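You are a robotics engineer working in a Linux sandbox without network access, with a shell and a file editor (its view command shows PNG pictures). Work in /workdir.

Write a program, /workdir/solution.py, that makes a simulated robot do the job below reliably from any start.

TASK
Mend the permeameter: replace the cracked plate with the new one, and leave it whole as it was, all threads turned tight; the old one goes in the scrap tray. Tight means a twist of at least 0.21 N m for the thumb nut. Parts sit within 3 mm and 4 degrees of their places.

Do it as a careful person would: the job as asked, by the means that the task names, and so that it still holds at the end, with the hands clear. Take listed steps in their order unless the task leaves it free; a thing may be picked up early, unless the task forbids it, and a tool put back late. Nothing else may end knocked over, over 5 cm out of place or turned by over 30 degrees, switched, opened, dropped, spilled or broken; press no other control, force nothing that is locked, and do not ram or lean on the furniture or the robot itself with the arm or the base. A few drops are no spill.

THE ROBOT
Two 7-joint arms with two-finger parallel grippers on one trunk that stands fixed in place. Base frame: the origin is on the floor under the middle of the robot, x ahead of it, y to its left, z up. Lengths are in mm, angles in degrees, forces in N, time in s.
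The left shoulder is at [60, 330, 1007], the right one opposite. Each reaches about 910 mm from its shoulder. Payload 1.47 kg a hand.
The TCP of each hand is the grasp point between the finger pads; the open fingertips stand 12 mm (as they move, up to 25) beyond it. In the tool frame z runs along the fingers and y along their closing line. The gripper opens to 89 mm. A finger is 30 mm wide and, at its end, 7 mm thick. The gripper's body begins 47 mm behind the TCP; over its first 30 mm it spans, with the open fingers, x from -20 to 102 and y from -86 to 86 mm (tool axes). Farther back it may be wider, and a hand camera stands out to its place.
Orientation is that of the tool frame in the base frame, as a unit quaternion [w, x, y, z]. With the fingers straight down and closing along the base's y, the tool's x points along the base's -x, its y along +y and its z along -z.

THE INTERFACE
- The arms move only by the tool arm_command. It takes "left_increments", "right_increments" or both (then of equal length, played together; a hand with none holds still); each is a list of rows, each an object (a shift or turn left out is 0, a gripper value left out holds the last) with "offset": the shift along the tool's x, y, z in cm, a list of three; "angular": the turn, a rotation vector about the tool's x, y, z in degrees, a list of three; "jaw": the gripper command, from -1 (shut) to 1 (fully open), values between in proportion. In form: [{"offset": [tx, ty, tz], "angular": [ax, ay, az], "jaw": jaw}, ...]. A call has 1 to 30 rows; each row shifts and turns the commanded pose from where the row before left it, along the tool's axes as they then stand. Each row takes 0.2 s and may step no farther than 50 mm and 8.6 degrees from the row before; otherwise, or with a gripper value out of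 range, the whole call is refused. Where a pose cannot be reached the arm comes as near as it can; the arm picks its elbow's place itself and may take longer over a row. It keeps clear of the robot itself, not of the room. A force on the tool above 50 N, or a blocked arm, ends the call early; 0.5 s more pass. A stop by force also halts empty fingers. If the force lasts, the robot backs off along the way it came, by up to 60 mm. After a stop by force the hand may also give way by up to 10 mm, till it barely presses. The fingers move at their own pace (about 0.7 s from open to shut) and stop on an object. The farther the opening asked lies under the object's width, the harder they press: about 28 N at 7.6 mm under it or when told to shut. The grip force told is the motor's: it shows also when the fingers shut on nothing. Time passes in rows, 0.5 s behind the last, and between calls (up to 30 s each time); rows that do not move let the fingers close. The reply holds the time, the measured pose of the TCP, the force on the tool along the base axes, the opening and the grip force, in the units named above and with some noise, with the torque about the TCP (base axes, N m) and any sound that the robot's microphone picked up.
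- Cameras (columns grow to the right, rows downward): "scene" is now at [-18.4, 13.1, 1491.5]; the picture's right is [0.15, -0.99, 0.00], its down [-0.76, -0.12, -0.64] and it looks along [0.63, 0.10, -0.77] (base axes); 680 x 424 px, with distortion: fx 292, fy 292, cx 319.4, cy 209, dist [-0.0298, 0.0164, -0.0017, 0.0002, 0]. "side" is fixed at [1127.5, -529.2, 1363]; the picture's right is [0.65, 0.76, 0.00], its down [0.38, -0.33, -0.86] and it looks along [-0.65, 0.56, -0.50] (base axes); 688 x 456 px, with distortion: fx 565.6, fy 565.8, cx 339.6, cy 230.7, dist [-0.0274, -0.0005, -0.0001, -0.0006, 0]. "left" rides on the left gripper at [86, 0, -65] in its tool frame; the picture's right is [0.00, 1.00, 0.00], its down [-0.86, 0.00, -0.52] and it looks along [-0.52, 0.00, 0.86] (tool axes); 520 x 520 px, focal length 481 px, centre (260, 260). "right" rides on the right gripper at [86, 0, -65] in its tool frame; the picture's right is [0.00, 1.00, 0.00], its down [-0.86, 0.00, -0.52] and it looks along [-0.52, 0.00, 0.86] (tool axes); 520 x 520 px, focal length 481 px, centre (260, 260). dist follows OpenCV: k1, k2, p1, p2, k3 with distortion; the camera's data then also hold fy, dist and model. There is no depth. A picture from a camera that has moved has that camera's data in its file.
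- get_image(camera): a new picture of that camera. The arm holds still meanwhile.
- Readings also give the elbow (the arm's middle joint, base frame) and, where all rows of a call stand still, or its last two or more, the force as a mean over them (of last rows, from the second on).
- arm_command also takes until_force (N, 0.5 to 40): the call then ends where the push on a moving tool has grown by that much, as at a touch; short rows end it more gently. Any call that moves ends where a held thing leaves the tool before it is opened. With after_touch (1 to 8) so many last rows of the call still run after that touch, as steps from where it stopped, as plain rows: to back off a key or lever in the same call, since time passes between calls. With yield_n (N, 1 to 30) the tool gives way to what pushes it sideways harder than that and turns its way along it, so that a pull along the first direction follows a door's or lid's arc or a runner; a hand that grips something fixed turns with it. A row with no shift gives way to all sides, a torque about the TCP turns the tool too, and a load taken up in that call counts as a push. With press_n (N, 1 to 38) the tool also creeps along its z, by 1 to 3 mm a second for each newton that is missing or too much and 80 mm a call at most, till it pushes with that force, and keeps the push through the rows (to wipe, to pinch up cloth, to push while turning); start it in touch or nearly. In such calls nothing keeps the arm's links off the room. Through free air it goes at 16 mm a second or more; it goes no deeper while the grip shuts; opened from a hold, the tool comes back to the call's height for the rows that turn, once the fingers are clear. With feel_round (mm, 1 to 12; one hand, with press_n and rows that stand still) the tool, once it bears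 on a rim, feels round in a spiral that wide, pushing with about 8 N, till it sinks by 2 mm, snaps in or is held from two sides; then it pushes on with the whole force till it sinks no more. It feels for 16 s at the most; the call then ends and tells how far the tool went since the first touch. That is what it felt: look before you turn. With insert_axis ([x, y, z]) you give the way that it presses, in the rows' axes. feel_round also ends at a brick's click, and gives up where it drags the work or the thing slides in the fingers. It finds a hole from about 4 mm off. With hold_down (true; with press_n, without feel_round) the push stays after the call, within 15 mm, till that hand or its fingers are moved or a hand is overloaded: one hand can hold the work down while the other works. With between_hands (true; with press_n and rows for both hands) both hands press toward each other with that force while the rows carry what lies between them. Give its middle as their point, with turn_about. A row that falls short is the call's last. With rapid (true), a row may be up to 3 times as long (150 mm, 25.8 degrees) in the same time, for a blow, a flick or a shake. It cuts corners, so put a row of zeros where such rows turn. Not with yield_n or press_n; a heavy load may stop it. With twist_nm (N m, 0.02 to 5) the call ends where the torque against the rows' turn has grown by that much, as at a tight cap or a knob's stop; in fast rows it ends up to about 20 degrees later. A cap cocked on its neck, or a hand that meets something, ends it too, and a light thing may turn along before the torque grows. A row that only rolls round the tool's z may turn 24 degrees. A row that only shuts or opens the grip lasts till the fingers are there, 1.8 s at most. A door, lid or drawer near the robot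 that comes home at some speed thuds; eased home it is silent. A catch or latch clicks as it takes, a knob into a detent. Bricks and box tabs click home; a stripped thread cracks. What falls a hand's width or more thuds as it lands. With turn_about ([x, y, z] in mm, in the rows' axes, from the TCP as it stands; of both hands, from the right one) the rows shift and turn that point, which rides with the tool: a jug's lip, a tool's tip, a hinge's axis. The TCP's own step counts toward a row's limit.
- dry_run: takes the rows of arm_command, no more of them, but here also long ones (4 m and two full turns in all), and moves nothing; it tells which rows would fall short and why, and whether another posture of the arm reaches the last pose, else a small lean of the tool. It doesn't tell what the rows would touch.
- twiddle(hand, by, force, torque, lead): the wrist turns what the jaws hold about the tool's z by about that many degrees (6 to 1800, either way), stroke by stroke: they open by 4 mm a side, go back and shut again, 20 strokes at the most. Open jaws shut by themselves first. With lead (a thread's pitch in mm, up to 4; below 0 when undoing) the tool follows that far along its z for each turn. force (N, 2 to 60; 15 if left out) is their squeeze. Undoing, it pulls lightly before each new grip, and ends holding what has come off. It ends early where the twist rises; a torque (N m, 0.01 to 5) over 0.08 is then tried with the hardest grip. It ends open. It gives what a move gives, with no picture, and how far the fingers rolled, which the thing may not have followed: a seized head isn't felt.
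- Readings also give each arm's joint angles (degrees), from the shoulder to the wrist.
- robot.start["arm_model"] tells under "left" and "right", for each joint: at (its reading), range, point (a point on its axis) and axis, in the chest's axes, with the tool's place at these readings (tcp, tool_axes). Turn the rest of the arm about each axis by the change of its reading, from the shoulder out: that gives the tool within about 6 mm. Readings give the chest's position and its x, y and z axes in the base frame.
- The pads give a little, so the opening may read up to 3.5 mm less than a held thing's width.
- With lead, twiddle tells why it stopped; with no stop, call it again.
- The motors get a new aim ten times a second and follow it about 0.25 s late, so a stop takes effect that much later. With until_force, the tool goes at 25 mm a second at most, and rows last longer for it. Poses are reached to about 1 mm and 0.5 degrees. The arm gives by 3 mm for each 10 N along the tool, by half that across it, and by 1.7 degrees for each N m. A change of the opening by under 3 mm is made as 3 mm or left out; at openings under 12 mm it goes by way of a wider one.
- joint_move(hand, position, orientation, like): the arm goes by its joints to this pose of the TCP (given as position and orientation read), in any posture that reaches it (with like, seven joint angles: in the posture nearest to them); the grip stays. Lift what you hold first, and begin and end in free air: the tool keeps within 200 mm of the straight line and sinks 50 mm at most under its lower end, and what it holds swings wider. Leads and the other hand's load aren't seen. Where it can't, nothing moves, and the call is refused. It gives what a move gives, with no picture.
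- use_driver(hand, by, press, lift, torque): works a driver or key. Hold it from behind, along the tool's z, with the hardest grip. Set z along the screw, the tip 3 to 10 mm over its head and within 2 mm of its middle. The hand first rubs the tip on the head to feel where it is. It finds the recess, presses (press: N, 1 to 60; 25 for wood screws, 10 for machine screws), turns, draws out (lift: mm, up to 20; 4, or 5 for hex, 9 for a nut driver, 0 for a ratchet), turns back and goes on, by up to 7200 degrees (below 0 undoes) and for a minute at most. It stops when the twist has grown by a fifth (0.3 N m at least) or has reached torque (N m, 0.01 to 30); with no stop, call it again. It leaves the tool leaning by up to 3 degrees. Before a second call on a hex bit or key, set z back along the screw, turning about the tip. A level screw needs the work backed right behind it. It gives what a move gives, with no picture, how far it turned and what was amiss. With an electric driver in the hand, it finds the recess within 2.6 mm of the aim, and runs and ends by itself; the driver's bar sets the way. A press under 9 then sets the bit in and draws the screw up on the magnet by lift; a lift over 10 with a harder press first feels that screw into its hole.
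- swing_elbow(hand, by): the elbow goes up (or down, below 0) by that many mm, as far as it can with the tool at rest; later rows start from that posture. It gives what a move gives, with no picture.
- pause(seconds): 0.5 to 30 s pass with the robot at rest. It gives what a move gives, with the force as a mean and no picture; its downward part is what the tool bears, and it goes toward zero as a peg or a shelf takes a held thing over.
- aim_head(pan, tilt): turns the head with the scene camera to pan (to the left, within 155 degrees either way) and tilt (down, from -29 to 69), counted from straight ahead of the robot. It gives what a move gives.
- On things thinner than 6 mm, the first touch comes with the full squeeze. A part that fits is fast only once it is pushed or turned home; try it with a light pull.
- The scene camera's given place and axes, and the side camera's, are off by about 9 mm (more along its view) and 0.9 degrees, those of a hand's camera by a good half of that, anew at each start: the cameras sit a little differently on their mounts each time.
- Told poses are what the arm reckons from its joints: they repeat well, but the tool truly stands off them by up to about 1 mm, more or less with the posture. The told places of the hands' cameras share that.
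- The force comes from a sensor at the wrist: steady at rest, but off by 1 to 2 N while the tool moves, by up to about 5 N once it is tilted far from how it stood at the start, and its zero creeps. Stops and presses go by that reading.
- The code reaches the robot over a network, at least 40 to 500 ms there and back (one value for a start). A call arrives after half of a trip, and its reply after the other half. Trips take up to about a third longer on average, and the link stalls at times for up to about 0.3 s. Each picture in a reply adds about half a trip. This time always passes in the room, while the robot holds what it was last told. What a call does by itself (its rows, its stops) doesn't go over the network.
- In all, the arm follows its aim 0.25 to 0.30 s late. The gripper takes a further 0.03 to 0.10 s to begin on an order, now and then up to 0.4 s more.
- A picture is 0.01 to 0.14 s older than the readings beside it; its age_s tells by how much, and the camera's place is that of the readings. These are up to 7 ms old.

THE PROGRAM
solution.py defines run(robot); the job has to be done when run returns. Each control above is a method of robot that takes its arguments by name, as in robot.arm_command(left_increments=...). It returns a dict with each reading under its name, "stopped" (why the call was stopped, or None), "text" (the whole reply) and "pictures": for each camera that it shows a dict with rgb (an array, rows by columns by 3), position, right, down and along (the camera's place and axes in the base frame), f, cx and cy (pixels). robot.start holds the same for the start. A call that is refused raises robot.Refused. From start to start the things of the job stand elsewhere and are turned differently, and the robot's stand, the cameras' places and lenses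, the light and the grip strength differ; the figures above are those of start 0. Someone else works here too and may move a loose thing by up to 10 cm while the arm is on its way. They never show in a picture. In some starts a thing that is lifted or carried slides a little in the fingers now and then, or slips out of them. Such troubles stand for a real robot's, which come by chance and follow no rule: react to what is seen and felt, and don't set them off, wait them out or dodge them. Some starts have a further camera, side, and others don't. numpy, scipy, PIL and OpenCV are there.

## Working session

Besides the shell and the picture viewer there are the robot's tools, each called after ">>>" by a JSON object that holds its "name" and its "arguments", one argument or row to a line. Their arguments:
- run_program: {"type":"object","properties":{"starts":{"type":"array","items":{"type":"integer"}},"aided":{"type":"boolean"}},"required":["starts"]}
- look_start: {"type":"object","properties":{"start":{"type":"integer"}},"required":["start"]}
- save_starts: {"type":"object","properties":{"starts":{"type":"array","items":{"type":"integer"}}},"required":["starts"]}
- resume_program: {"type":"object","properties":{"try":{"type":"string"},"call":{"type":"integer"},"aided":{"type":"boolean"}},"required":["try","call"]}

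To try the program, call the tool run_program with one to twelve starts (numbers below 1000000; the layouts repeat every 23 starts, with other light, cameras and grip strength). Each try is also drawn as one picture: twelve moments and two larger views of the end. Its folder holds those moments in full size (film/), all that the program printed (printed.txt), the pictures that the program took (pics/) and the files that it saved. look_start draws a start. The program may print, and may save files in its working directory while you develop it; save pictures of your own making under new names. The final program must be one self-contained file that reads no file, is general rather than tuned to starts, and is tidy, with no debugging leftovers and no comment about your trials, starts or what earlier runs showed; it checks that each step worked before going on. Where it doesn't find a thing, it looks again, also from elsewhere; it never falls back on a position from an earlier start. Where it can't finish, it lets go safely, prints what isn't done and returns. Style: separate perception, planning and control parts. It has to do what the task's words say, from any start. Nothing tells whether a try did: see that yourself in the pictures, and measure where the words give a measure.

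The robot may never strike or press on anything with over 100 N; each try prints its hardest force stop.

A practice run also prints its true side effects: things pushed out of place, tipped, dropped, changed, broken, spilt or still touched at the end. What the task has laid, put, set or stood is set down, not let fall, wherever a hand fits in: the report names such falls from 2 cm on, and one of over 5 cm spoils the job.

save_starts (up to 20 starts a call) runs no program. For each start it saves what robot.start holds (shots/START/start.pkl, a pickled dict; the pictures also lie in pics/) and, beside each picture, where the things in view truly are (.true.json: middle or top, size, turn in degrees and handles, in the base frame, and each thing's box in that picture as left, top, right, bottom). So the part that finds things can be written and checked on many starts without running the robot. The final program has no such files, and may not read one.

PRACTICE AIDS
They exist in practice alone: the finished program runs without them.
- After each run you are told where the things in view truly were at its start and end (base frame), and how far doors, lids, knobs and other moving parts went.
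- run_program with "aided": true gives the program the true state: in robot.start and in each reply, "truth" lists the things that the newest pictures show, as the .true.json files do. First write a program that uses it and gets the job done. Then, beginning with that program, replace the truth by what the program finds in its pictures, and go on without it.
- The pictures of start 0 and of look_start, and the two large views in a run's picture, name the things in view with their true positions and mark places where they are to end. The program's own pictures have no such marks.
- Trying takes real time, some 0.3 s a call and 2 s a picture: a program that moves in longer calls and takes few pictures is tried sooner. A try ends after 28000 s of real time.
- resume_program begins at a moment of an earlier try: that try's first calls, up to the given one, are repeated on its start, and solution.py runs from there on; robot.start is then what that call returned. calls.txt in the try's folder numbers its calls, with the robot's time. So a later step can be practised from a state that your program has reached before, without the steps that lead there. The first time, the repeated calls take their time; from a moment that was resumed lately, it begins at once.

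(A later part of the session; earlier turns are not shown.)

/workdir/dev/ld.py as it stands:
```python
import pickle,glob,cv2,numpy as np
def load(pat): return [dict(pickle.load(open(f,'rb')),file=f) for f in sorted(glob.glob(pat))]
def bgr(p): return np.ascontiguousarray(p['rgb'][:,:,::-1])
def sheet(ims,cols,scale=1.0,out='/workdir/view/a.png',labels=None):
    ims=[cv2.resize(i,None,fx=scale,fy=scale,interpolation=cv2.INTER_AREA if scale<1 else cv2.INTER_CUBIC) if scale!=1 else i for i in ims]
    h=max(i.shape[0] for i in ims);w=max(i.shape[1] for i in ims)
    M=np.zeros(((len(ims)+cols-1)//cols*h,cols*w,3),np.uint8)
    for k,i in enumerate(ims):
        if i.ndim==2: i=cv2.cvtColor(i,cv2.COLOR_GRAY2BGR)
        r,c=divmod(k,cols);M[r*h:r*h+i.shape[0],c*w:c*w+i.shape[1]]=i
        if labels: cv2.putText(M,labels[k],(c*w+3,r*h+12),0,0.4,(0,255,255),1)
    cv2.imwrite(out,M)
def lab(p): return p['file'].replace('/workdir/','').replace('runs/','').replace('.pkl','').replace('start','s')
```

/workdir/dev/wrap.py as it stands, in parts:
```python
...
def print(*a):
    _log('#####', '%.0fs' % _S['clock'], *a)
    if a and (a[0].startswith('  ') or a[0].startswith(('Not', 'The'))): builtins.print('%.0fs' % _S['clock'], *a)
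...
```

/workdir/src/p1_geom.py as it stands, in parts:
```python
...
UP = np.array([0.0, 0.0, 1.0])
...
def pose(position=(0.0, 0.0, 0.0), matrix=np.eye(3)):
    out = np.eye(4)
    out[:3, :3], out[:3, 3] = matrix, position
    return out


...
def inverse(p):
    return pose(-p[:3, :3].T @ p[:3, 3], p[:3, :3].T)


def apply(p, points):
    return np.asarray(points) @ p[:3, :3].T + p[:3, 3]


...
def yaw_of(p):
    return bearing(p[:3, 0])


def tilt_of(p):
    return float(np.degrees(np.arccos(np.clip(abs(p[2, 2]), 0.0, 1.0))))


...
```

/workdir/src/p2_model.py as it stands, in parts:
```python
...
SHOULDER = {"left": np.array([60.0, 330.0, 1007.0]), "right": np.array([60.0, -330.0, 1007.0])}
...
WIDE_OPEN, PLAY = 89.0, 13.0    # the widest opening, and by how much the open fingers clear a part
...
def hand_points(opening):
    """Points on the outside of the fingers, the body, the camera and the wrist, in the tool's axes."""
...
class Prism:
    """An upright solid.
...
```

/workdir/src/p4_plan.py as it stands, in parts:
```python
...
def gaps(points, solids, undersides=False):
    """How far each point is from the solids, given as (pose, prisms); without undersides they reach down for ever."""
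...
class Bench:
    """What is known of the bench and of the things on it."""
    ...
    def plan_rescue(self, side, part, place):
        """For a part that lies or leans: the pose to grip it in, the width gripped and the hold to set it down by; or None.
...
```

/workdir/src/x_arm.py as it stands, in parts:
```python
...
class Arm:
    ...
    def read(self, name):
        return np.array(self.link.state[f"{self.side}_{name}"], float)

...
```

```bash
cd /workdir; sed -n 1,250p src/p6_job.py
```

```text
# ======================================================================
# THE JOB
# ======================================================================

TRIES = 6
LOOSE = 1.3     # how far over the head the nuts stand before they are tightened


class Job:
    """The steps of the repair. Each goes by what is seen, so that it can be begun again after a mishap."""

    def __init__(self, robot):
        self.link, self.bench = Link(robot), Bench()
        self.hands = {side: Hand(self.link, side, self.bench) for side in SHOULDER}
        self.main = self.active = self.hands["left"]    # the hand that works on the cell, and the one now at work

    def steps(self):
        bench = self.bench
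        return ([("find the cell, the new plate and the scrap tray", self.survey, ()),
                 ("slide the cell within reach", self.draw_near, ())]
                + [(f"take off the {part.name}", self.take_off, (part,)) for part in (*bench.nuts, bench.head, bench.ring)]
                + [("put the cracked plate in the scrap tray", self.scrap, (bench.old_plate,))]
                + [(f"put on the {part.name}", self.put_on, (part,)) for part in (bench.new_plate, bench.ring, bench.head, *bench.nuts)]
                + [("tighten the thumb nuts", self.clamp, ())])

    def attempt(self, step, *parts):
        for done in range(TRIES):
            try:
                if done:
                    self.recover(*parts)
                step(*parts)
                return True
            except Mishap as mishap:
                print(f"  {mishap}")
        return False

    def recover(self, part=None):
        """Empty the hand, and see whether the part has ended up on the cell or on the bench."""
        hand = self.active
        hand.aim = hand.pose
        if not hand.load and hand.read("gripper_force") > 5:
            hand.jaws(hand.opening + 14)
        if hand.strained:
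            hand.unwind()
        if hand.load:
            hand.check_hold()
            self.park(hand)
        hand.rise()
        if part and (part in self.bench.stack or span(part.place[:3, 3], self.bench.cell.place[:3, 3]) < SEARCH_REACH):
            self.inspect(part)
        if part in self.bench.loose:
            self.retrieve(part)

    def stand_down(self):
        """Let go safely, if need be on whatever is right below the hand, and take the arms out of the way."""
        self.attempt(self.recover)
        if self.active.load:
            with suppress(Mishap):
                self.active.feel(at_height(self.active.aim, self.bench.level), 2.0)
                self.active.let_go()
        for hand in self.hands.values():
            self.attempt(hand.rest)

    def use(self, hand):
        if hand is not self.active:
            self.active.rest()
            self.active = hand
        return hand

    def hand_for(self, part, point):
        """The hand to work at a point: the main one, unless the other has to lean much less."""
        return min(self.hands.values(), key=lambda hand: (lean_needed(hand.side, part, point) + 10 * (hand is not self.main),
                                                          span(point, SHOULDER[hand.side])))

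    # ------------------------------------------------------------------ looking

    def clues(self, part):
        """Rough places for a thing: where it was, then from the head's camera, then from high over the bench."""
        bench, middle = self.bench, np.array([650.0, 0.0, self.bench.level])
        if part.place is not None:
            yield part.place
        for pan in (0, 25, -25):
            self.active.rest()
            picture = self.link.look_from_head(pan)
            picture.screens += bench.screens(part)
            yield from (place for _, place in blobs(picture, part.shape, bench.level, middle, 500) if bench.may_lie(place[:3, 3]))
        for side, heading in itertools.product(SHOULDER, (-20, 10, -45)):
            point = at_height(pose(SHOULDER[side] + 650 * direction(heading if side == "left" else -heading)), bench.level)[:3, 3]
            for picture in self.views(self.hands[side], [view_pose(side, point, bench.level, 440, 180)], part):
                yield from (place for _, place in blobs(picture, part.shape, bench.level, point, 300) if bench.may_lie(place[:3, 3]))

    def look_for(self, hand, sought):
        """A picture in which the other known things are marked."""
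        picture = hand.look()
        picture.screens += self.bench.screens(sought)
        if sought is not self.bench.cell:
            picture.screens.append(self.bench.cell_solid())
        return picture

    def views(self, hand, tools, sought):
        """Pictures from those of the poses that are safe and that the arm reaches."""
        for tool in (tool for tool in tools if tool is not None and self.bench.may_hover(tool)):
            try:
                self.use(hand).hover(tool)
            except OutOfReach:
                continue
            yield self.look_for(hand, sought)

    def sight(self, hand, picture, part, expected):
        """Note where the picture shows a thing on the bench; tells whether it does."""
        bench, depth = self.bench, 0.3 if hand.calibrated else 12
        place = find(picture, part.shape, bench.standing(part, expected), SEARCH_REACH, depth, lambda point: bench.may_stand(part, point))
        if place is not None:
            part.place = bench.standing(part, place)
        return place is not None

    def search(self, part, dropped=False):
        """Note where a thing stands. One that may have been dropped is seen from all round; if it has fallen over, gives its pose."""
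        bench = self.bench
        for clue in self.clues(part):
            foot = at_height(clue, bench.level)[:3, 3]
            point = foot + part.shape.level * UP
            outlooks = ((320, 180), (380, 120), (380, 240)) if clue is part.place else ((300, 180),)
            tools = {hand: [view_pose(side, point, bench.level, *outlook) for outlook in outlooks] for side, hand in self.hands.items()}
            hand = min(tools, key=lambda h: (tools[h][0] is None, span(point, SHOULDER[h.side]) - 200 * h.calibrated))
            pictures = self.views(hand, tools[hand], part)
            if dropped:
                pictures = [*pictures, *self.views(hand, views_all_round(hand.side, point, bench.level, hand.roll > 180), part)]
                hand.strained |= bool(pictures)
                place = find_fallen(pictures, part, foot, partial(bench.gap, part)) if pictures else None
                if place is not None and not bench.stands(part, place):
                    return place
                clue = clue if place is None else upright(place[:3, 3], yaw_of(place))
            if any(self.sight(hand, picture, part, clue) for picture in pictures):
                return None
        raise Mishap(f"the {part.name} is nowhere to be seen")

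    def calibrate(self, hand, part):
        """Find how the camera sits on the hand, by looking at a thing from all round; gives the pictures."""
        pictures, places, hand.mount = [], [], np.eye(4)
        tools = views_all_round(hand.side, apply(part.place, part.shape.level * UP), self.bench.level, hand.roll > 180)
        for picture in self.views(hand, tools, part):
            place = find(picture, part.shape, part.place, 60, 12)
            if place is not None:
                pictures.append(picture)
                places.append(place)
        fit = calibrate(pictures, places, part.shape) if len(pictures) >= 3 else None
        if fit is None or fit.support < 0.75:
            self.search(part)
            raise Mishap(f"the views of the {part.name} did not agree")
        hand.mount, part.place, hand.calibrated = fit.mount, fit.place, True
        return pictures

    def correct_height(self, hand, part, error):
        """What the camera took for a thing's height was low by this much; so the camera sits higher on the hand."""
        hand.mount = inverse(CAMERA) @ shifted(CAMERA @ hand.mount, [0, 0, -error])
        part.place = shifted(part.place, error * UP)

    def over_seat(self, part):
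        """Hover over a part's seat and take the cell's place anew; gives the picture."""
        bench, hand = self.bench, self.use(self.main)
        others = [p for p in bench.stack if p is not part]
        stacks = [others + [part], others][::1 if part in bench.stack else -1]
        for _ in range(3):
            hand.hover(bench.plan_cell(hand.side, part, bench.seat_of(part)[:3, 3]))
            hand.jaws(part.opening)
            picture = hand.look()
            picture.screens += bench.screens(part)
            before, place = bench.cell.place, find_cell(picture, stacks, bench.cell.place)
            if place is None:
                bench.cell.shape = cell_shape(stacks[0])
                self.search(bench.cell)
                self.use(hand)
            else:
                bench.cell.place = at_height(place, bench.level)
            if place is not None and span(place[:3, 3], before[:3, 3]) < 15:
                picture.screens.append((bench.cell.place, cell_shape(others).prisms))
                return picture
        raise Mishap("the cell could not be made out")

    def inspect(self, part):
        """See whether a part is on the cell, and note it; tells whether it sits in its seat. One that leans much counts as loose."""
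        bench, picture = self.bench, self.over_seat(part)
        place = find_on_cell(picture, part, bench.seat_of(part))
        loose = place is None or tilt_of(place) > 12
        here, there = (bench.loose, bench.stack) if loose else (bench.stack, bench.loose)
        if part in there:
            there.remove(part)
            here.append(part)
        if loose:
            part.place = bench.cell.place if part.place is None else part.place
            return False
        part.place, error = place, inverse(bench.seat_of(part)) @ place
        return np.linalg.norm(error[:2, 3]) < 2.2 and abs(error[2, 3]) < 2.2 and tilt_of(error) < 3

    def height_of(self, nut):
        """How far a nut is seen to stand over its seat."""
        self.inspect(nut)
        if nut not in self.bench.stack:
            raise Mishap("the thumb nut is not on its post")
        return nut.place[2, 3] - self.bench.seat_of(nut)[2, 3]

    # ------------------------------------------------------------------ moving things about the bench

    def line_up(self, hand, part, leans):
        """Bring the hand close over a part on the bench, looking at it from high up and again from there; gives hold and pose."""
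        looks = 0
        for _ in range(7):
            plan = self.bench.plan_grip(hand.side, part, leans)
            if plan is None:
                raise Mishap(f"the {part.name} lies where this hand can't grip it")
            if looks == 2:
                return plan
            self.use(hand).hover(plan[1])
            if looks:
                hand.move(shifted(plan[1], 55 * UP), 20.0)
            before = part.place
            if self.sight(hand, self.look_for(hand, part), part, before):
                looks = looks + 1 if span(before[:3, 3], part.place[:3, 3]) < (30, 6)[looks] else 0
            else:
                self.search(part)
                looks = int(looks == 0 and span(before[:3, 3], part.place[:3, 3]) < 30)
        raise Mishap(f"the {part.name} does not stay where it is seen")

    def pick(self, hand, part, leans):
        """Grip a part on the bench, lift it a little and see that it is held well."""
        if not hand.calibrated:
            self.calibrate(hand, part)
            self.correct_height(hand, part, self.bench.standing(part, part.place)[2, 3] - part.place[2, 3])
        hand.jaws(part.opening)
        held, tool = self.line_up(hand, part, leans)
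        hand.grasp(part, tool, 0.0)
        self.bench.loose.remove(part)
        hand.load, hand.held, gripped = part, held, hand.aim
        hand.move(shifted(gripped, 12 * UP), 4.0)
        if hand.check_hold() > 3:
            hand.put_down(gripped)
            raise Mishap(f"the {part.name} was not held well")

    def park(self, hand, taker=None):
        plan = self.bench.plan_parking(hand.side, hand.load, hand.held, (taker or hand).side)
        if plan is None:
            raise Mishap(f"there is no room to put the {hand.load.name} down")
        try:
            hand.carry(plan[0])
            hand.put_down(plan[0])
        except Mishap:
            self.bench.rule_out(plan[1])
            raise
```

```bash
cd /workdir; sed -n 251,500p src/p6_job.py; cat dev/wrap.py; cat dev/e19.py
```

```text
    def stand_up(self, part, place):
        """Grip a part as it lies or leans, and set it down upright."""
        plans = {hand: self.bench.plan_rescue(hand.side, part, place) for hand in (self.active, *self.hands.values())}
        hand = next((hand for hand, plan in plans.items() if plan), None)
        if hand is None:
            raise Mishap(f"the {part.name} lies where no hand can grip it")
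        tool, width, held = plans[hand]
        self.use(hand).hover(backed_off(tool))
        hand.jaws(width + PLAY)
        hand.approach(backed_off(tool))
        hand.trim(backed_off(tool))
        hand.approach(tool)
        hand.shut_on(part, width)
        self.bench.loose.remove(part)
        hand.load, hand.held = part, held
        hand.move(raised_to(hand.side, tool, tool[2, 3] + 20), 4.0)
        self.park(hand, self.main)

    def retrieve(self, part):
        """Find a part after a mishap, and stand it up if need be."""
        for _ in range(4):
            place = self.search(part, dropped=True)
            if place is None:
                return
            print(f"  the {part.name} has fallen over")
            self.stand_up(part, place)
        raise Mishap(f"the {part.name} does not stay upright")

    def fetch(self, hand, part, leans):
        """Get a part from the bench into this hand; one that lies badly for that is first put down elsewhere."""
        if self.bench.plan_grip(hand.side, part, leans) is None:
            helpers = (self.hand_for(part, part.place[:3, 3]), *self.hands.values())
            helper = next((each for each in helpers if self.bench.plan_grip(each.side, part, LEANS)), None)
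            if helper is None:
                self.stand_up(part, part.place)
            else:
                self.pick(self.use(helper), part, LEANS)
                self.park(helper, hand)
        self.pick(self.use(hand), part, leans)

    # ------------------------------------------------------------------ work on the cell

    def grip_on_cell(self, part):
        """The pose in which to grip a part where it was last seen on the cell."""
        return self.bench.plan_cell(self.main.side, part, part.place[:3, 3])

    def slide(self, goal):
        """Slide the whole cell by the bar of its head, taking a little of its weight."""
        bench, hand = self.bench, self.main
        if not self.inspect(bench.head):
            raise Mishap("the head is not in its seat")
        hand.grasp(bench.head, self.grip_on_cell(bench.head), 0.0)
        end = goal @ inverse(bench.cell.place) @ hand.aim
        hand.move(shifted(hand.aim, 2.5 * UP), 1.0)
        hand.move(shifted(end, 2.5 * UP), 2.0)
        for _ in range(3):
            hand.move(shifted(hand.aim, 0.7 * (end - hand.pose)[:3, 3] * [1, 1, 0]), 1.0)
        hand.move(at_height(hand.aim, end[2, 3]), 1.0)
        hand.jaws(bench.head.opening)
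        bench.cell.place = goal
        self.inspect(bench.head)

    def turn(self, nut, by, torque):
        """Turn a nut that has just been looked at; tells why that ended early, if it did."""
        self.main.approach(self.grip_on_cell(nut))
        return self.main.twiddle(nut, self.bench.seat_of(nut)[:3, 3], by, torque)

    def take_out(self, part):
        """Lift a part off the cell, straight up till it is clear of what guides it."""
        bench, hand = self.bench, self.main
        self.inspect(part)
        if part not in bench.stack:
            raise Mishap(f"the {part.name} is not on the cell")
        if part.shape is not NUT:
            hand.grasp(part, self.grip_on_cell(part), bench.level + BASE_TOP - part.place[2, 3])
        elif "come off" in self.turn(part, -4500, UNDO):
            hand.shut_on(part)
        else:
            raise Mishap("the thumb nut has not come off its thread")
        gripped = hand.aim
        clear = bench.level + part.entry + 9 + nominal_hold(part)[2, 3]
        if hand.feel(raised_to(hand.side, gripped, max(clear, gripped[2, 3])), 2.0, 10.0) and hand.grips:
            hand.move(gripped, 2.0)
            raise Mishap(f"the {part.name} sticks")
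        bench.stack.remove(part)
        hand.load, hand.held = part, nominal_hold(part)
        hand.check_hold()

    def insert(self, part):
        """Lower the held part into its seat; a nut only as far as the start of its thread."""
        bench, hand = self.bench, self.main
        seat = shifted(bench.seat_of(part), THREAD_TRAVEL * UP * (part.shape is NUT))
        entry = at_height(seat, bench.level + part.entry + 4)
        hand.carry(bench.plan_cell(hand.side, part, entry[:3, 3], hand.held))
        hand.check_hold()
        if tilt_of(hand.held) > 2:
            raise Mishap(f"the {part.name} sits askew in the fingers")
        above = bench.plan_cell(hand.side, part, entry[:3, 3], hand.held)
        hand.approach(above)
        hand.trim(above)
        if not hand.ease_in(shifted(above, (seat - entry)[:3, 3])):
            hand.feel(above, 2.0, 10.0)
            raise Mishap(f"the {part.name} does not go down into its seat")
        bench.loose.remove(hand.let_go())
        bench.stack.append(part)
        part.place = seat

    def settle(self, part):
        """Tells whether a part sits in its seat; a nut is first turned till it stands just clear of the head."""
        if part.shape is not NUT:
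            return self.inspect(part)
        for _ in range(7):
            excess = self.height_of(part) - LOOSE
            if abs(excess) < 0.8:
                return True
            self.turn(part, 360 * excess / PITCH, SNUG if excess > 0 else UNDO)
        return False

    def tighten(self, nut, torque):
        """Turn a nut till a fresh grip no longer moves it. Hard turns are kept short, or they might wind the cell round."""
        for _ in range(6):
            self.height_of(nut)
            if "torque asked" in self.turn(nut, 150 if torque > SNUG else 900, torque) and self.link.readings["fingers rolled"] < 60:
                return
        raise Mishap("a thumb nut has not become tight")

    # ------------------------------------------------------------------ the steps

    def survey(self):
        bench, cell = self.bench, self.bench.cell
        for hand in self.hands.values():
            if not hand.resting:
                hand.move(aloft(hand.side, hand.aim, SHOULDER[hand.side][2] - 80))
                hand.rest()
        overview, middle = self.link.look_from_head(0), np.array([650.0, 0.0, bench.level])
        rough = {part: next(iter(blobs(overview, part.shape, bench.level, middle, 500)), (0, None)) for part in (cell, *bench.loose)}
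        if cell.place is None:
            cell.place = rough[cell][1]
            self.search(cell)
        self.main = max(self.hands.values(), key=lambda hand: nut_slack(hand.side, cell.place))
        hand = self.use(self.main)
        hand.jaws(WIDE_OPEN)
        pictures = self.calibrate(hand, cell)
        hand.jaws(bench.head.opening)
        tool = bench.plan_cell(hand.side, bench.head, apply(cell.place, bench.head.seat))
        tool = at_height(tool, cell.place[2, 3] + bench.head.seat[2] + HEAD_DISC_TOP + fingertip(hand.opening))
        hand.hover(tool)
        error = hand.touch_down(tool, 6.0)
        hand.rise()
        if abs(error) > 4.5:
            raise Mishap("the cell is not as high as it seemed")
        self.correct_height(hand, cell, error)
        bench.level = cell.place[2, 3]
        for picture in pictures:
            picture.camera = picture.told @ hand.mount
        if rough[cell][1] is not None and span(rough[cell][1][:3, 3], cell.place[:3, 3]) < 80:
            overview.camera = overview.told = shifted(overview.camera, cell.place[:3, 3] - rough[cell][1][:3, 3])
        for part in bench.loose:
            found = [find_whole(picture, part.shape, cell.place, 400) for picture in pictures]
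            found += [place for score, place in blobs(overview, part.shape, bench.level, middle, 500, 1) if score > 0.6]
            part.place = next((at_height(place, bench.level) for place in found if place is not None), None)
            if part.place is None:
                self.search(part)
        bench.chart(pictures, overview)

    def draw_near(self):
        if nut_slack(self.main.side, self.bench.cell.place) < LEAST_SLACK:
            self.slide(drawn_near(self.main.side, self.bench.cell.place))
            if nut_slack(self.main.side, self.bench.cell.place) < LEAST_SLACK:
                raise Mishap("the cell is still too far off")

    def take_off(self, part):
        if part in self.bench.stack:
            self.take_out(part)
            self.park(self.main)

    def scrap(self, plate):
        bench = self.bench
        self.search(bench.tray)
        if plate in bench.stack or not bench.in_tray(plate.place[:3, 3]):
            point = bench.tray.place[:3, 3]
            hand = self.hand_for(plate, point)
            lean = lean_needed(hand.side, plate, point)
            if plate in bench.stack:
                self.take_out(plate)
                if hand is not self.main or lean > 12:
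                    self.park(self.main, hand)
            if not hand.load:
                self.fetch(hand, plate, [angle for angle in LEANS if angle >= min(lean, LEANS[-1])])
            plan = bench.plan_scrap(hand.side, hand.held)
            if plan is None:
                raise Mishap("the scrap tray is out of this hand's reach")
            hand.carry(plan[1])
            hand.put_down(plan[1])
            self.search(bench.tray)
            self.search(plate)
        if not bench.in_tray(plate.place[:3, 3]):
            raise Mishap("the cracked plate is not in the scrap tray")
        bench.loose.remove(plate)

    def put_on(self, part):
        if part in self.bench.stack:
            if self.settle(part):
                return
            self.take_out(part)
            self.park(self.main)
        self.over_seat(part)
        self.fetch(self.main, part, [0])
        self.insert(part)
        if not self.settle(part):
            raise Mishap(f"the {part.name} does not sit in its seat")

    def clamp(self):
        """Tighten the nuts by turns, since one tightened alone tips the head and jams the other."""
        first, second = sorted(self.bench.nuts, key=lambda nut: nut.place[2, 3])
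        self.put_on(first)
        self.put_on(second)
        self.tighten(second, SNUG)
        self.height_of(second)
        self.turn(second, -120, UNDO)
        self.tighten(first, SNUG)
        for nut in (second, first) * 2:
            self.tighten(nut, TIGHT)
        if max(abs(self.height_of(nut)) for nut in (first, second)) > 1.8:
            raise Mishap("the head is not clamped level")


def run(robot):
    job = Job(robot)
    steps = job.steps()
    while steps:
        what, step, parts = steps[0]
        print(what)
        if not job.attempt(step, *parts):
            break
        steps.pop(0)
    job.stand_down()
    print("Not done: " + "; ".join(what for what, _, _ in steps) if steps else "The permeameter is mended.")


# ---------------------------------------------------------------- development wrapper
import pickle, time, sys, traceback, builtins
np.set_printoptions(suppress=True, linewidth=220, precision=1)
_LOG = open('log.txt', 'w', buffering=1)
_S = dict(n=0, pic=0, truth={}, t0=time.time(), clock=0, job=None)
def _log(*a): builtins.print(*a, file=_LOG)
def print(*a):
    _log('#####', '%.0fs' % _S['clock'], *a)
    if a and (a[0].startswith('  ') or a[0].startswith(('Not', 'The'))): builtins.print('%.0fs' % _S['clock'], *a)
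def _where():
    f = sys._getframe(2); out = []
    while f:
        if f.f_code.co_name in ('attempt',): break
        if not f.f_code.co_name.startswith(('_', '<')) and f.f_code.co_name not in ('call', 'play', 'picture', 'wrapped'): out.append(f.f_code.co_name)
        f = f.f_back
    return '<'.join(out[:4])
def _rel():
    h = [t for t in _S['truth'] or [] if t['name'] == 'cell base']
    ns = sorted([t for t in _S['truth'] or [] if t['name'] == 'thumb nut' and 830 < t['centre'][2] < 852], key=lambda t: t['centre'][0] + t['centre'][1] * 0.37)
    return [int(wrap(t['yaw'] - h[0]['yaw'])) for t in ns] if h else []
def _nuts():
    r = _rel()
    return ' N%s' % r if r else ''
class _Robot:
    def __init__(s, r): s.r = r; s.start = r.start; s.Refused = r.Refused
    def __getattr__(s, name):
        def wrapped(**k):
            rep = getattr(s.r, name)(**k); _S['n'] += 1
            if 'truth' in rep: _S['truth'] = rep['truth']
            if name == 'get_image':
                _log('%d get_image %s  [%s]' % (_S['n'], k['camera'], _where())); return rep
            _S['clock'] = rep.get('clock', 0)
            side = k.get('hand') or ('left' if 'left_increments' in k else 'right')
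            rows = k.get(side + '_increments')
            opt = {a: b for a, b in k.items() if not a.endswith('increments') and a != 'hand'}
            what = name if rows is None else 'jaw' if 'jaw' in rows[0] else 'idle' if not rows[0] else '%drows' % len(rows)
            extra = [l for l in rep['text'].split('\n') if not l.startswith(('left', 'right', 'chest', 'head', 'clock')) and l.strip()]
            _log('%d %.0fs %s %s %s p%s F%s Mz %.2f w %.1f g %.0f J %s %s [%s]' % (_S['n'], _S['clock'], side[0], what, opt or '', np.array(rep[side + '_position']), np.array(rep[side + '_wrist_force']), rep[side + '_moment'][2],
                 rep[side + '_grip_width'], rep[side + '_gripper_force'], ','.join('%.0f' % rep[side + '_joint angles'][j] for j in (0, 1, 2, 6)), ' | '.join(extra)[:400] + _nuts() + (' JOINTS %s %s' % (rep[side + '_joint angles'], rep['text'][-300:].replace('\n', ' ')) if 'out of reach' in rep['text'] or name == 'joint_move' else ''), _where()))
            return rep
        return wrapped
_Pinit = Picture.__init__
def _init(s, data, tcp=None, opening=None, mount=np.eye(4), cast=None):
    _Pinit(s, data, tcp, opening, mount, cast); s.n = _S['n']; s.truth = _S['truth']
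    pickle.dump(dict(tcp=tcp, w=opening, mount=mount, cast=cast, truth=_S['truth']), open('p%03d.pkl' % s.n, 'wb'))
Picture.__init__ = _init
_NAMES = {id(NUT): 'thumb nut', id(HEAD): 'cell head', id(RING): 'brass soil ring', id(OLD_PLATE): 'cracked plate', id(NEW_PLATE): 'new plate', id(TRAY): 'scrap'}
def _desc(pic, shape, place):
    name = _NAMES.get(id(shape), 'cell')
    if place is None: return '%s NONE' % name
    s = '%s at %s yaw %.1f tilt %.1f' % (name, place[:3, 3], yaw_of(place), tilt_of(place))
    try:
        f = fit_edges([pic], shape, place, np.zeros(6)); s += ' sup %.2f/%d pur %.2f' % (f.support, f.edges, purity(pic, shape, place))
    except Exception as e: s += ' ?%r' % e
    ts = [t for t in pic.truth or [] if t['name'] == (name if name != 'cell' else 'cell base')]
    if ts:
        g = lambda t: np.array(t.get('centre') or t.get('top'))
        t = min(ts, key=lambda t: span(g(t), place[:3, 3])); c = g(t) - (direction(t['yaw']) * 10.6 if name == 'cell' else 0)
        s += '  ERR %s z %.1f' % (place[:2, 3] - c[:2], place[2, 3] - t.get('foot_top_z', [740])[0]) + (' yaw %.1f' % wrap(yaw_of(place) - t['yaw'], 180) if shape.period == 180 else '') + (' ttilt %s' % t['tilt'] if t.get('tilt') else '')
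    return s
def _spy(name, shape_of, place_of):
    fn = globals()[name]
    def spied(pic, *a, **k):
        _S['depth'] = _S.get('depth', 0) + 1
        out = fn(pic, *a, **k); _S['depth'] -= 1
        if not _S['depth']:
            pickle.dump((name, pic.n, [(p, [(q.outline, q.low, q.high) for q in ps]) for p, ps in pic.screens], None if out is None else place_of(pic, out),
                         [(q.outline, q.low, q.high, q.edges) for q in shape_of(a).prisms], [x for x in a if isinstance(x, np.ndarray)]), _FITS); _FITS.flush()
            _log('      %s #%d: %s' % (name, pic.n, _desc(pic, shape_of(a), None if out is None else place_of(pic, out))),
                 '' if name != 'find_in_hand' or out is None else 'held %s change %s' % (out[:3, 3], out[:3, 3] - a[1][:3, 3]))
        return out
    globals()[name] = spied
_FITS = open('fits.pkl', 'wb')
_spy('find', lambda a: a[0], lambda p, o: o)
_spy('find_cell', lambda a: cell_shape(a[0][0]), lambda p, o: o)
_spy('find_on_cell', lambda a: a[0].shape, lambda p, o: o)
_spy('find_in_hand', lambda a: a[0], lambda p, o: p.tool @ o)
_ff = find_fallen
def find_fallen(pictures, part, middle, gap):
    b = gap.func.__self__; pickle.dump(([(pl, [(q.outline, q.low, q.high) for q in ps]) for pl, ps in [b.cell_solid()] + b.others(part)], b.level, b.cell.place), open('g%03d.pkl' % pictures[-1].n, 'wb'))
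    t0 = time.time(); out = _ff(pictures, part, middle, gap); name = _NAMES[id(part.shape)]; s = 'NONE'
    pickle.dump(([(p.n, [(pl, [(q.outline, q.low, q.high) for q in ps]) for pl, ps in p.screens]) for p in pictures], part.name, middle, out), open('f%03d.pkl' % pictures[-1].n, 'wb'))
    ts = [t for t in _S['truth'] or [] if t['name'] == name]
    if out is not None:
        c = apply(out, {'thumb nut': 8, 'cell head': 21}.get(name, part.waist) * UP); s = 'at %s tilt %.0f' % (c, np.degrees(np.arccos(out[2, 2])))
        if ts: t = min(ts, key=lambda t: span(t['centre'], c)); s += ' ERR %s ttilt %s' % (c - t['centre'], t['tilt'])
    else: s += ' truth %s middle %s' % ([(t['centre'], t['tilt']) for t in ts], middle)
    _log('      find_fallen #%d (%d pictures, %.0f s): %s %s' % (pictures[-1].n, len(pictures), time.time() - t0, name, s)); return out
_pr = Bench.plan_rescue
def _pr2(s, side, part, place):
    out = _pr(s, side, part, place)
    _log('      plan_rescue', side, None if out is None else 'tool tilt %.0f width %.0f release lean %.0f swing %s L %.0f' % (tilt_of(out[0]), out[1], tilt_of(out[2]), yaw_and_swing(out[0])[1], np.degrees(np.arccos(-out[0][:3, 2] @ place[:3, 2])))); return out
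Bench.plan_rescue = _pr2
_cal = calibrate
def calibrate(pictures, places, shape):
    f = _cal(pictures, places, shape); _log('      calibrate', len(pictures), 'mount', f.mount[:3, 3], rotvec(f.mount[:3, :3]), 'sup %.2f' % f.support, f.place[:3, 3]); return f
_chart = Bench.chart
def _chart2(s, *a):
    _chart(s, *a); pickle.dump((s.grid, s.room, s.headroom, s.cell.place, [p.place for p in s.loose]), open('map.pkl', 'wb'))
Bench.chart = _chart2
_run = run
def run(robot):
    try: _run(_Robot(robot))
    except Exception:
        _log(traceback.format_exc()); builtins.print(traceback.format_exc()[-900:])
    builtins.print('calls', _S['n'], 'sim', _S['clock'], 'real %.0f' % (time.time() - _S['t0']))

# drop experiment: each part is let fall once on its way from the cell; the job then has to recover. Ends after the disassembly.
import random
_rng = None; _dropped = set(); _carry = Hand.carry
_FAR = {id(NUT): (4, 8), id(HEAD): (3, 8), id(RING): (3, 8), id(OLD_PLATE): (3, 8), id(NEW_PLATE): (3, 8)}
def _follow_drop(hand, goal):
    global _rng
    if _rng is None: _rng = random.Random(int(abs(hand.link.robot.start['left_joint angles'][0] * 1000 + hand.bench.cell.place[0, 3] * 10)))
    part = hand.load
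    if part in _dropped or (part is hand.bench.nuts[0]): return _carry(hand, goal)
    _dropped.add(part)
    tools = hand.bench.plan_carry(hand.side, hand.roll, part, hand.held, hand.aim, goal)
    rows = rows_through([hand.aim, *tools], CARRY_STEP)
    want = _rng.uniform(30, 62) if part.shape is not NUT else _rng.uniform(35, 110); p = hand.aim; k = 0
    for k, row in enumerate(rows):
        p = p @ pose(10 * np.array(row['offset']), rot(row['angular']))
        if span(p[:3, 3], hand.aim[:3, 3]) > want: break
    rows = rows[:k + 2]
    rows[max(k - 1, 0)]['jaw'] = float(2 * (part.width + 5) / WIDE_OPEN - 1)
    hand.load = None
    hand.play(rows); hand.play([{}] * 3); hand.load = part; hand.let_go(); hand.look()
    back = inverse(hand.bench.cell.place); name = _NAMES[id(part.shape)]
    builtins.print('DROP', name, '%.0f' % want, [(np.round(apply(back, t['centre'])).astype(int).tolist(), t.get('tilt', 0)) for t in _S['truth'] if t['name'] == name][-1:])
    raise Mishap('dropped on purpose')
def _job_run(robot):
    job = _S['job'] = Job(robot); b = job.bench; Hand.carry = _follow_drop
    for what, step, parts in job.steps()[:7]:
        print(what)
        if not job.attempt(step, *parts): print('Not done', what); break
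    job.stand_down()
    builtins.print('tilts', [(t['name'][:5], t['tilt']) for t in _S['truth'] if t.get('tilt')])
_run = _job_run
```

```bash
cd /workdir; ls runs | tail -20; cat dev/lg.sh; cat dev/ed.py; cat dev/f5.py; cat dev/show.py
```

```text
030_start2
030_start3
030_start4
030_start5
030_start6
030_start7
030_start8
030_start9
031_start0
031_start1
031_start10
031_start11
031_start2
031_start3
031_start4
031_start5
031_start6
031_start7
031_start8
031_start9
#!/bin/bash
# lg.sh RUN PATTERN BEFORE AFTER [NTH]
f=/workdir/runs/$1/log.txt; n=$(grep -n -E "$2" $f | sed -n "${5:-1}p" | cut -d: -f1)
sed -n "$((n-$3>0?n-$3:1)),$((n+$4))p" $f | sed -E 's/stopped in row ([0-9]+) \((left|right) hand\): the force on the tool changed by as much as was asked; the commanded pose now lies on the row.s line, as far along as the tool got/TOUCH \1/; s/\{.until_force.: ([0-9.]+)\}/u\1/; s/; the commanded pose is now the measured one//; s/  +/ /g' | grep -v -E "idle.*\[(look|touch_down)|get_image" | cut -c1-${W:-210}
def sub(f,a,b):
    f='/workdir/src/'+[x for x in __import__('os').listdir('/workdir/src') if x.startswith(f)][0] if len(f)==2 else f
    s=open(f).read(); assert s.count(a)==1,(f,a,s.count(a)); open(f,'w').write(s.replace(a,b))
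import sys
_a=sys.argv[1:]
exec(open('/workdir/dev/f3.py').read().split("if __name__=='__main__':\n  for")[0])
for a in _a:
    r,n=a.split(':');run='/workdir/runs/'+r;pics,part,middle,solids,gap=load(run,int(n))
    place=find_fallen(pics,part,middle,gap)
    if place is None: print(a,part.name,'NONE');continue
    b=Bench();b.level=middle[2];b.grid,b.room,b.headroom,b.cell.place,_=pickle.load(open(run+'/map.pkl','rb'))
    b.gap=lambda p,pts:gap(pts)
    s='%s %s tilt %.0f'%(a,part.name,np.degrees(np.arccos(place[2,2])))
    if not (tilt_of(place)<6 and abs(place[2,3]-b.level)<4):
      for side in SHOULDER:
        t0=time.time();plan=b.plan_rescue(side,part,place)
        if plan is None: s+=' | %s None'%side;continue
        tool,w,rel=plan;h=inverse(tool)@place
        s+=' | %s tilt %.0f w %.0f L %.0f rel %.0f roll %.0f waist-in-tool %s room %.1f %.0fs'%(side,tilt_of(tool),w,np.degrees(np.arccos(-tool[:3,2]@place[:3,2])),tilt_of(rel),(yaw_and_swing(tool)[0]-azimuth(side,tool[:3,3]))%360,np.round(apply(h,(part.waist if w<58 else 2.5)*UP)-fingertip(w)*UP),gap(apply(tool,hand_points(w))),time.time()-t0)
    print(s,flush=True)
# show.py RUNDIR n n n ...  : pictures with the fits drawn in
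import sys,json,pickle
exec(open('/workdir/dev/lib.py').read())
def data(run,n):
    calls=[int(l.split()[0]) for l in open(f'{run}/calls.txt') if 'get_image' in l]
    f=sorted((g for g in glob.glob(f'{run}/pics/*.png') if '/000_' not in g),key=lambda g:int(os.path.basename(g).split('_')[0]))[calls.index(n)];d=json.load(open(f[:-4]+'.json'));d['rgb']=cv2.imread(f)[:,:,::-1].copy();return d
def pic(run,n):
    e=pickle.load(open(f'{run}/p{n:03d}.pkl','rb'));p=Picture(data(run,n),e['tcp'],e['w'],e['mount'],e.get('cast'));p.truth=e['truth'];return p
def fits(run):
    f=open(f'{run}/fits.pkl','rb');out=[]
    while True:
        try: out.append(pickle.load(f))
        except EOFError: return out
def overlay(im,p,shape,place,k,col=(0,255,0)):
    pts,_=visible_edges(p,shape,place)
    for q in (p.project(apply(place,pts))+0.5)*k-0.5: cv2.circle(im,tuple(int(v*16) for v in q),14,col,-1,cv2.LINE_AA,4)
def base(run,n,k=1):
    return cv2.resize(np.uint8(255*(data(run,n)['rgb'][:,:,::-1]/255)**0.75),None,fx=k,fy=k,interpolation=cv2.INTER_CUBIC)
if __name__=='__main__':
    ims=[];labs=[]
    for a in sys.argv[1:]:
        if not a.isdigit(): run='/workdir/runs/'+a;F=fits(run);continue
        n=int(a);im=base(run,n);p=pic(run,n)
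        for name,m,screens,place,prisms,args in F:
            if m==n and place is not None:
                p.screens=[(pl,[Prism(*q) for q in ps]) for pl,ps in screens]
                overlay(im,p,Shape([Prism(*q) for q in prisms],'',None,20),place,1,{'find_cell':(0,255,255),'find_in_hand':(255,0,255)}.get(name,(0,255,0)))
        ims.append(im);labs.append(f'{run[-12:]} #{n}')
    sheet(ims,min(len(ims),3),labels=labs)
```

```bash
cd /workdir; grep -n "#####" runs/031_start4/log.txt | head -60; W=230 dev/lg.sh 031_start4 "plan_rescue" 3 12 3; ls runs/031_start4/pics | wc -l
```

```text
1:##### 0s find the cell, the new plate and the scrap tray
50:##### 50s slide the cell within reach
51:##### 50s take off the thumb nut
81:##### 279s take off the thumb nut
112:##### 495s   dropped on purpose
146:##### 531s take off the head
166:##### 574s   dropped on purpose
194:##### 614s take off the soil ring
212:##### 638s   dropped on purpose
245:##### 672s   the soil ring has fallen over
249:##### 672s   the soil ring lies where no hand can grip it
343:##### 805s put the cracked plate in the scrap tray
373:##### 860s   dropped on purpose
406:##### 894s   the cracked plate has fallen over
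418:##### 928s   something is in the hand's way
452:##### 971s   the cracked plate has fallen over
468:##### 1009s   something is in the hand's way
502:##### 1051s   the cracked plate has fallen over
512:##### 1080s   something is in the hand's way
546:##### 1122s   the cracked plate has fallen over
565:##### 1161s   something is in the hand's way
599:##### 1203s   the cracked plate has fallen over
609:##### 1232s   something is in the hand's way
610:##### 1232s Not done put the cracked plate in the scrap tray
##### 672s the soil ring has fallen over
 plan_rescue left None
 plan_rescue left None
 plan_rescue right None
##### 672s the soil ring lies where no hand can grip it
195 690s l 6rows p[ 706.5 26.3 1031.7] F[ 0.4 -0.2 -0.1] Mz -0.05 w 67.3 g 0 J 17,51,23,-121 [follow<move<unwind<recover]
196 694s l joint_move {'position': [330.0, 430.0, 1120.0], 'like': [52.2, -19.2, -14.4, 110.0, -4.7, 88.6, 0.0], 'orientation': [0.0, 0.9843141675104813, 0.17642454375213246, 0.0]} p[ 329.5 430.2 1119.9] F[ 0.3 -0.3 -0.2] Mz -0.03
197 699s l 20rows p[675.8 17.5 910.2] F[ 0.3 -0.3 -0.2] Mz -0.04 w 67.3 g 0 J 34,53,-16,74 [follow<move<hover<over_seat]
198 701s l jaw p[676. 17.6 909.1] F[ 0.1 -0.4 -0.1] Mz -0.03 w 67.3 g 0 J 34,53,-16,74 [jaws<over_seat<inspect<recover]
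 find_cell #200: cell at [676.2 16.6 739.4] yaw 51.1 tilt 0.0 sup 0.99/243 pur 1.00 ERR [-0.5 -1.6] z -0.6 yaw 0.1 
 find_on_cell #200: brass soil ring NONE 
201 705s l 10rows p[ 743.9 54.4 1000.9] F[ 0.2 -0.2 -0.1] Mz -0.03 w 67.3 g 0 J 24,49,-4,-1 [follow<move<hover<views]
0ls: cannot access 'runs/031_start4/pics': No such file or directory
```

```bash
cd /workdir; ls runs/031_start4 | grep -v pkl; sed -n 400,420p runs/031_start4/log.txt | cut -c1-260; sed -n 448,470p runs/031_start4/log.txt | cut -c1-260; ls runs/031_start4/g*.pkl runs/031_start4/f*.pkl
```

```text
calls.txt
film.png
log.txt
printed.txt
solution.py
317 890s l idle  p[685.6  13.7 910.7] F[ 0.4 -0.3 -0.1] Mz -0.01 w 67.3 g 0 J 21,58,24,-45  [look<look_for<views<search]
318 get_image left  [look<look_for<views<search]
319 893s l 9rows  p[701.4  52.2 911.7] F[ 0.1 -0.9 -0.4] Mz -0.03 w 67.3 g 0 J 12,61,35,-117  [follow<move<hover<views]
320 894s l idle  p[701.2  51.9 911.4] F[ 0.4 -0.6 -0.2] Mz -0.04 w 67.3 g 0 J 12,61,35,-117  [look<look_for<views<search]
321 get_image left  [look<look_for<views<search]
      find_fallen #321 (8 pictures, 3 s): cracked plate at [674.1  27.5 777.5] tilt 26 ERR [ 0.1 -0.5 -0.5] ttilt 27
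##### 894s   the cracked plate has fallen over
      plan_rescue left None
      plan_rescue left None
      plan_rescue right tool tilt 41 width 54 release lean 15 swing [40.5 -1.6  0. ] L 15
322 906s l 6rows  p[ 700.7   52.3 1031. ] F[-0.1 -0.7 -0.6] Mz -0.02 w 67.3 g 0 J 9,49,37,-116  [follow<move<unwind<hover]
323 910s l joint_move {'position': [330.0, 430.0, 1120.0], 'like': [52.2, -19.2, -14.4, 110.0, -4.7, 88.6, 0.0], 'orientation': [0.0, 0.9843141675104813, 0.17642454375213246, 0.0]} p[ 330.2  429.9 1120. ] F[ 0.7 -0.3  0. ] Mz -0.03 w 67.3 g 0 J 27,-43,-28,23  
324 914s l 15rows  p[ 329.9  429.9 1119.9] F[ 0.4 -0.5 -0.3] Mz -0.04 w 67.7 g 0 J 60,-61,-38,-71  [follow<move<hover<rest]
325 919s r 20rows  p[670.8  -9.6 911.3] F[-0.1 -0.1 -0.1] Mz -0.02 w 88.9 g 0 J 154,-61,-112,-65  [follow<move<hover<stand_up]
326 920s r jaw  p[670.6  -9.5 911.4] F[-0.2 -0.1 -0.2] Mz -0.03 w 67.0 g 0 J 154,-61,-112,-65  [jaws<stand_up<retrieve<recover]
327 925s r 21rows {'until_force': 5.0} p[671.9  -8.6 829.4] F[ 0.2 -0.3 -0.3] Mz 0.01 w 67.0 g 0 J 156,-67,-118,-68  [feel<approach<stand_up<retrieve]
328 926s r idle  p[671.8  -8.5 829.4] F[ 0.2 -0.3 -0.1] Mz 0.02 w 67.0 g 0 J 156,-67,-118,-68  [trim<stand_up<retrieve<recover]
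329 928s r 13rows {'until_force': 5.0} p[672.    3.6 814.8] F[-1.4 -1.   0.3] Mz -0.04 w 67.3 g 0 J 158,-69,-119,-68 stopped in row 7 (right hand): the force on the tool changed by as much as was asked; the commanded pose now lies on the row's line, as far alo
##### 928s   something is in the hand's way
330 930s r 5rows  p[672.6   3.4 911.3] F[ 0.  -0.5 -0.1] Mz 0.00 w 67.0 g 0 J 156,-62,-113,-64  [follow<move<rise<recover]
331 935s r 20rows  p[ 329.3 -429.4 1120.9] F[ 0.  -0.4 -0.1] Mz 0.03 w 67.0 g 0 J 46,-52,-35,-28  [follow<move<hover<rest]
357 970s l 9rows  p[700.1  51.7 911.2] F[ 0.5 -0.5 -0.4] Mz -0.04 w 67.3 g 0 J 31,56,-18,-131  [follow<move<hover<views]
358 971s l idle  p[700.3  52.  911.4] F[ 0.6 -0.5 -0.2] Mz -0.03 w 67.3 g 0 J 31,56,-19,-131  [look<look_for<views<search]
359 get_image left  [look<look_for<views<search]
      find_fallen #359 (8 pictures, 2 s): cracked plate at [673.9  27.4 777.3] tilt 26 ERR [-0.1 -0.6 -0.7] ttilt 27
##### 971s   the cracked plate has fallen over
      plan_rescue left None
      plan_rescue left None
      plan_rescue right tool tilt 40 width 54 release lean 15 swing [40.4 -0.7  0. ] L 15
360 984s l 6rows  p[ 700.9   52.1 1031.5] F[ 0.5  0.  -0.1] Mz -0.03 w 67.3 g 0 J 30,48,-18,-130  [follow<move<unwind<hover]
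361 987s l joint_move {'position': [330.0, 430.0, 1120.0], 'like': [52.2, -19.2, -14.4, 110.0, -4.7, 88.6, 0.0], 'orientation': [0.0, 0.9843141675104813, 0.17642454375213246, 0.0]} p[ 329.6  430.4 1120.1] F[ 0.5 -0.2 -0.4] Mz -0.03 w 67.3 g 0 J 27,-43,-28,23  
362 991s l 15rows  p[ 329.8  430.4 1119.8] F[ 0.5 -0.4 -0.3] Mz -0.04 w 67.3 g 0 J 61,-62,-38,-74  [follow<move<hover<rest]
363 996s r 20rows  p[673.  -11.7 911.5] F[ 0.1 -0.2 -0.2] Mz 0.00 w 67.0 g 0 J 154,-62,-112,-68  [follow<move<hover<stand_up]
364 998s r jaw  p[672.9 -11.7 911.5] F[ 0.2 -0.3 -0.3] Mz 0.01 w 67.0 g 0 J 154,-61,-112,-68  [jaws<stand_up<retrieve<recover]
365 1003s r 20rows {'until_force': 5.0} p[671.3 -11.9 832.5] F[-0.2 -0.7 -0.3] Mz -0.02 w 67.0 g 0 J 156,-67,-117,-71  [feel<approach<stand_up<retrieve]
366 1003s r idle  p[671.4 -11.9 832.6] F[ 0.  -0.6 -0.2] Mz 0.00 w 67.0 g 0 J 156,-67,-117,-71  [trim<stand_up<retrieve<recover]
367 1004s r 1rows  p[671.4 -11.9 832.6] F[-0.1 -0.6 -0.3] Mz -0.01 w 67.0 g 0 J 156,-67,-117,-71  [follow<move<trim<stand_up]
368 1005s r idle  p[671.4 -11.9 832.6] F[-0.1 -0.5 -0.2] Mz -0.01 w 67.0 g 0 J 156,-67,-117,-71  [trim<stand_up<retrieve<recover]
369 1006s r 1rows  p[672.2 -11.9 832.7] F[ 0.  -0.6 -0.1] Mz -0.01 w 67.0 g 0 J 156,-67,-117,-71  [follow<move<trim<stand_up]
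370 1007s r idle  p[672.2 -11.9 832.7] F[-0.1 -0.4 -0.1] Mz -0.01 w 67.0 g 0 J 156,-67,-117,-71  [trim<stand_up<retrieve<recover]
371 1009s r 13rows {'until_force': 5.0} p[672.5   2.6 815.6] F[-2.2 -0.9 -0.6] Mz -0.06 w 67.3 g 1 J 158,-69,-118,-71 stopped in row 8 (right hand): the force on the tool changed by as much as was asked; the commanded pose now lies on the row's line, as far al
##### 1009s   something is in the hand's way
372 1011s r 5rows  p[672.6   2.5 912.2] F[-0.1 -0.4 -0.3] Mz -0.02 w 67.0 g 0 J 156,-62,-112,-67  [follow<move<rise<recover]
373 1015s r 20rows  p[ 331.7 -432.1 1118.7] F[-0.2 -0.3 -0.4] Mz 0.04 w 67.0 g 0 J 45,-51,-36,-33  [follow<move<hover<rest]
runs/031_start4/f113.pkl
runs/031_start4/f194.pkl
runs/031_start4/f224.pkl
runs/031_start4/f247.pkl
runs/031_start4/f267.pkl
runs/031_start4/f321.pkl
runs/031_start4/f359.pkl
runs/031_start4/f401.pkl
runs/031_start4/f437.pkl
runs/031_start4/f482.pkl
runs/031_start4/fits.pkl
runs/031_start4/g113.pkl
runs/031_start4/g194.pkl
runs/031_start4/g224.pkl
runs/031_start4/g247.pkl
runs/031_start4/g267.pkl
runs/031_start4/g321.pkl
runs/031_start4/g359.pkl
runs/031_start4/g401.pkl
runs/031_start4/g437.pkl
runs/031_start4/g482.pkl
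```

```bash
cd /workdir; cat dev/lib.py | head -20; cat > dev/g1.py <<'E'
import pickle
exec(open('/workdir/dev/lib.py').read())
np.set_printoptions(suppress=True,precision=1,linewidth=200)
run='/workdir/runs/031_start4'
_,name,middle,place=pickle.load(open(run+'/f321.pkl','rb'))
sol,level,cellp=pickle.load(open(run+'/g321.pkl','rb'))
solids=[(p,[Prism(*q) for q in ps]) for p,ps in sol]
b=Bench();b.level=level;b.grid,b.room,b.headroom,_,_=pickle.load(open(run+'/map.pkl','rb'));b.cell.place=cellp
b.gap=lambda p,pts:min(pts[:,2].min()-level,gaps(pts,solids).min())
part=b.old_plate
for side in SHOULDER:
  plan=b.plan_rescue(side,part,place)
  if plan is None: print(side,None);continue
  tool,w,rel=plan
  print(side,tool[:3,3],tilt_of(tool),'cell yaw',yaw_of(cellp))
  for back in (50,40,30,25,20,15,10,5,0):
    t=tool@pose(-back*UP)
    posts=np.vstack([apply(cellp,[[x,0,z] for z in np.arange(18,111,2.)]) for x in (-50,50)])
    loc=apply(inverse(t),posts)
    pts=apply(t,hand_points(w+PLAY));g=gaps(pts,solids)
    k=np.argsort(np.abs(loc[:,0]))[:1]
    near=loc[np.abs(loc[:,0])<19]
    print(back,t[:3,3],'gap %.1f'%g.min(),hand_points(w+PLAY)[g.argmin()],'post in finger slab',near[[0,-1]] if len(near) else None)
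E
python dev/g1.py
```

```text
import sys,os;sys.path[:0]=['/workdir/dev']
from ld import *
for f in sorted(glob.glob('/workdir/src/p[1-9]_*.py')): exec(compile(open(f).read(),f,'exec'))
np.set_printoptions(suppress=True,linewidth=200,precision=2)
def T(p,name): return [t for t in p['truth'] if t['name']==name]
def draw(pic,scale=2):
    im=cv2.resize(np.ascontiguousarray(np.uint8(np.clip(pic.rgb*1.3,0,255))[:,:,::-1]),None,fx=scale,fy=scale,interpolation=cv2.INTER_CUBIC)
    if hasattr(pic,'dbg'):
        for p,n,o,w in zip(*pic.dbg[:4]):
            c=(0,255,0) if w>0 and abs(o)<1.5 else (0,0,255)
            q=(p+0.5)*scale-0.5
            cv2.circle(im,tuple(int(v*16) for v in q),int(16*0.6*scale),c,-1,cv2.LINE_AA,4)
    return im
def groups(pics):
    G={}
    for p in pics:
        px,n,o,w,pts,world=p.dbg
        mm=np.linalg.norm(world-p.camera[:3,3],axis=1)/p.focal[0]
        for t,oo,ww in zip(p.tags,o*mm,w*(abs(o)<2.5)): G.setdefault(t,[]).append((oo,ww))
    return G
left None
right [673.3  23.2 791.7] 40.50431416973509 cell yaw 51.133725721562726
50 [672.   -9.3 829.8] gap 10.0 [-15.  -33.5  19.9] post in finger slab [[-18.5 -28.9   3.4]
 [ 18.4  34.6  76.9]]
40 [672.3  -2.8 822.2] gap 11.4 [  0. -36. -47.] post in finger slab [[-18.5 -28.9  -6.6]
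 [ 18.4  34.6  66.9]]
30 [672.6   3.7 814.6] gap 6.8 [  0. -36. -47.] post in finger slab [[-18.5 -28.9 -16.6]
 [ 18.4  34.6  56.9]]
25 [672.7   7.  810.7] gap 3.3 [ -9.  -33.5  19.9] post in finger slab [[-18.5 -28.9 -21.6]
 [ 18.4  34.6  51.9]]
20 [672.8  10.2 806.9] gap 2.0 [ -9.  -33.5  19.9] post in finger slab [[-18.5 -28.9 -26.6]
 [ 18.4  34.6  46.9]]
15 [672.9  13.4 803.1] gap -0.1 [-9.  33.5 19.9] post in finger slab [[-18.5 -28.9 -31.6]
 [ 18.4  34.6  41.9]]
10 [673.1  16.7 799.3] gap -1.4 [-15.   33.5  19.9] post in finger slab [[-18.5 -28.9 -36.6]
 [ 18.4  34.6  36.9]]
5 [673.2  19.9 795.5] gap -0.1 [-15.   33.5  19.9] post in finger slab [[-18.5 -28.9 -41.6]
 [ 18.4  34.6  31.9]]
0 [673.3  23.2 791.7] gap 3.1 [-15.   33.5  19.9] post in finger slab [[-18.5 -28.9 -46.6]
 [ 18.4  34.6  26.9]]
```

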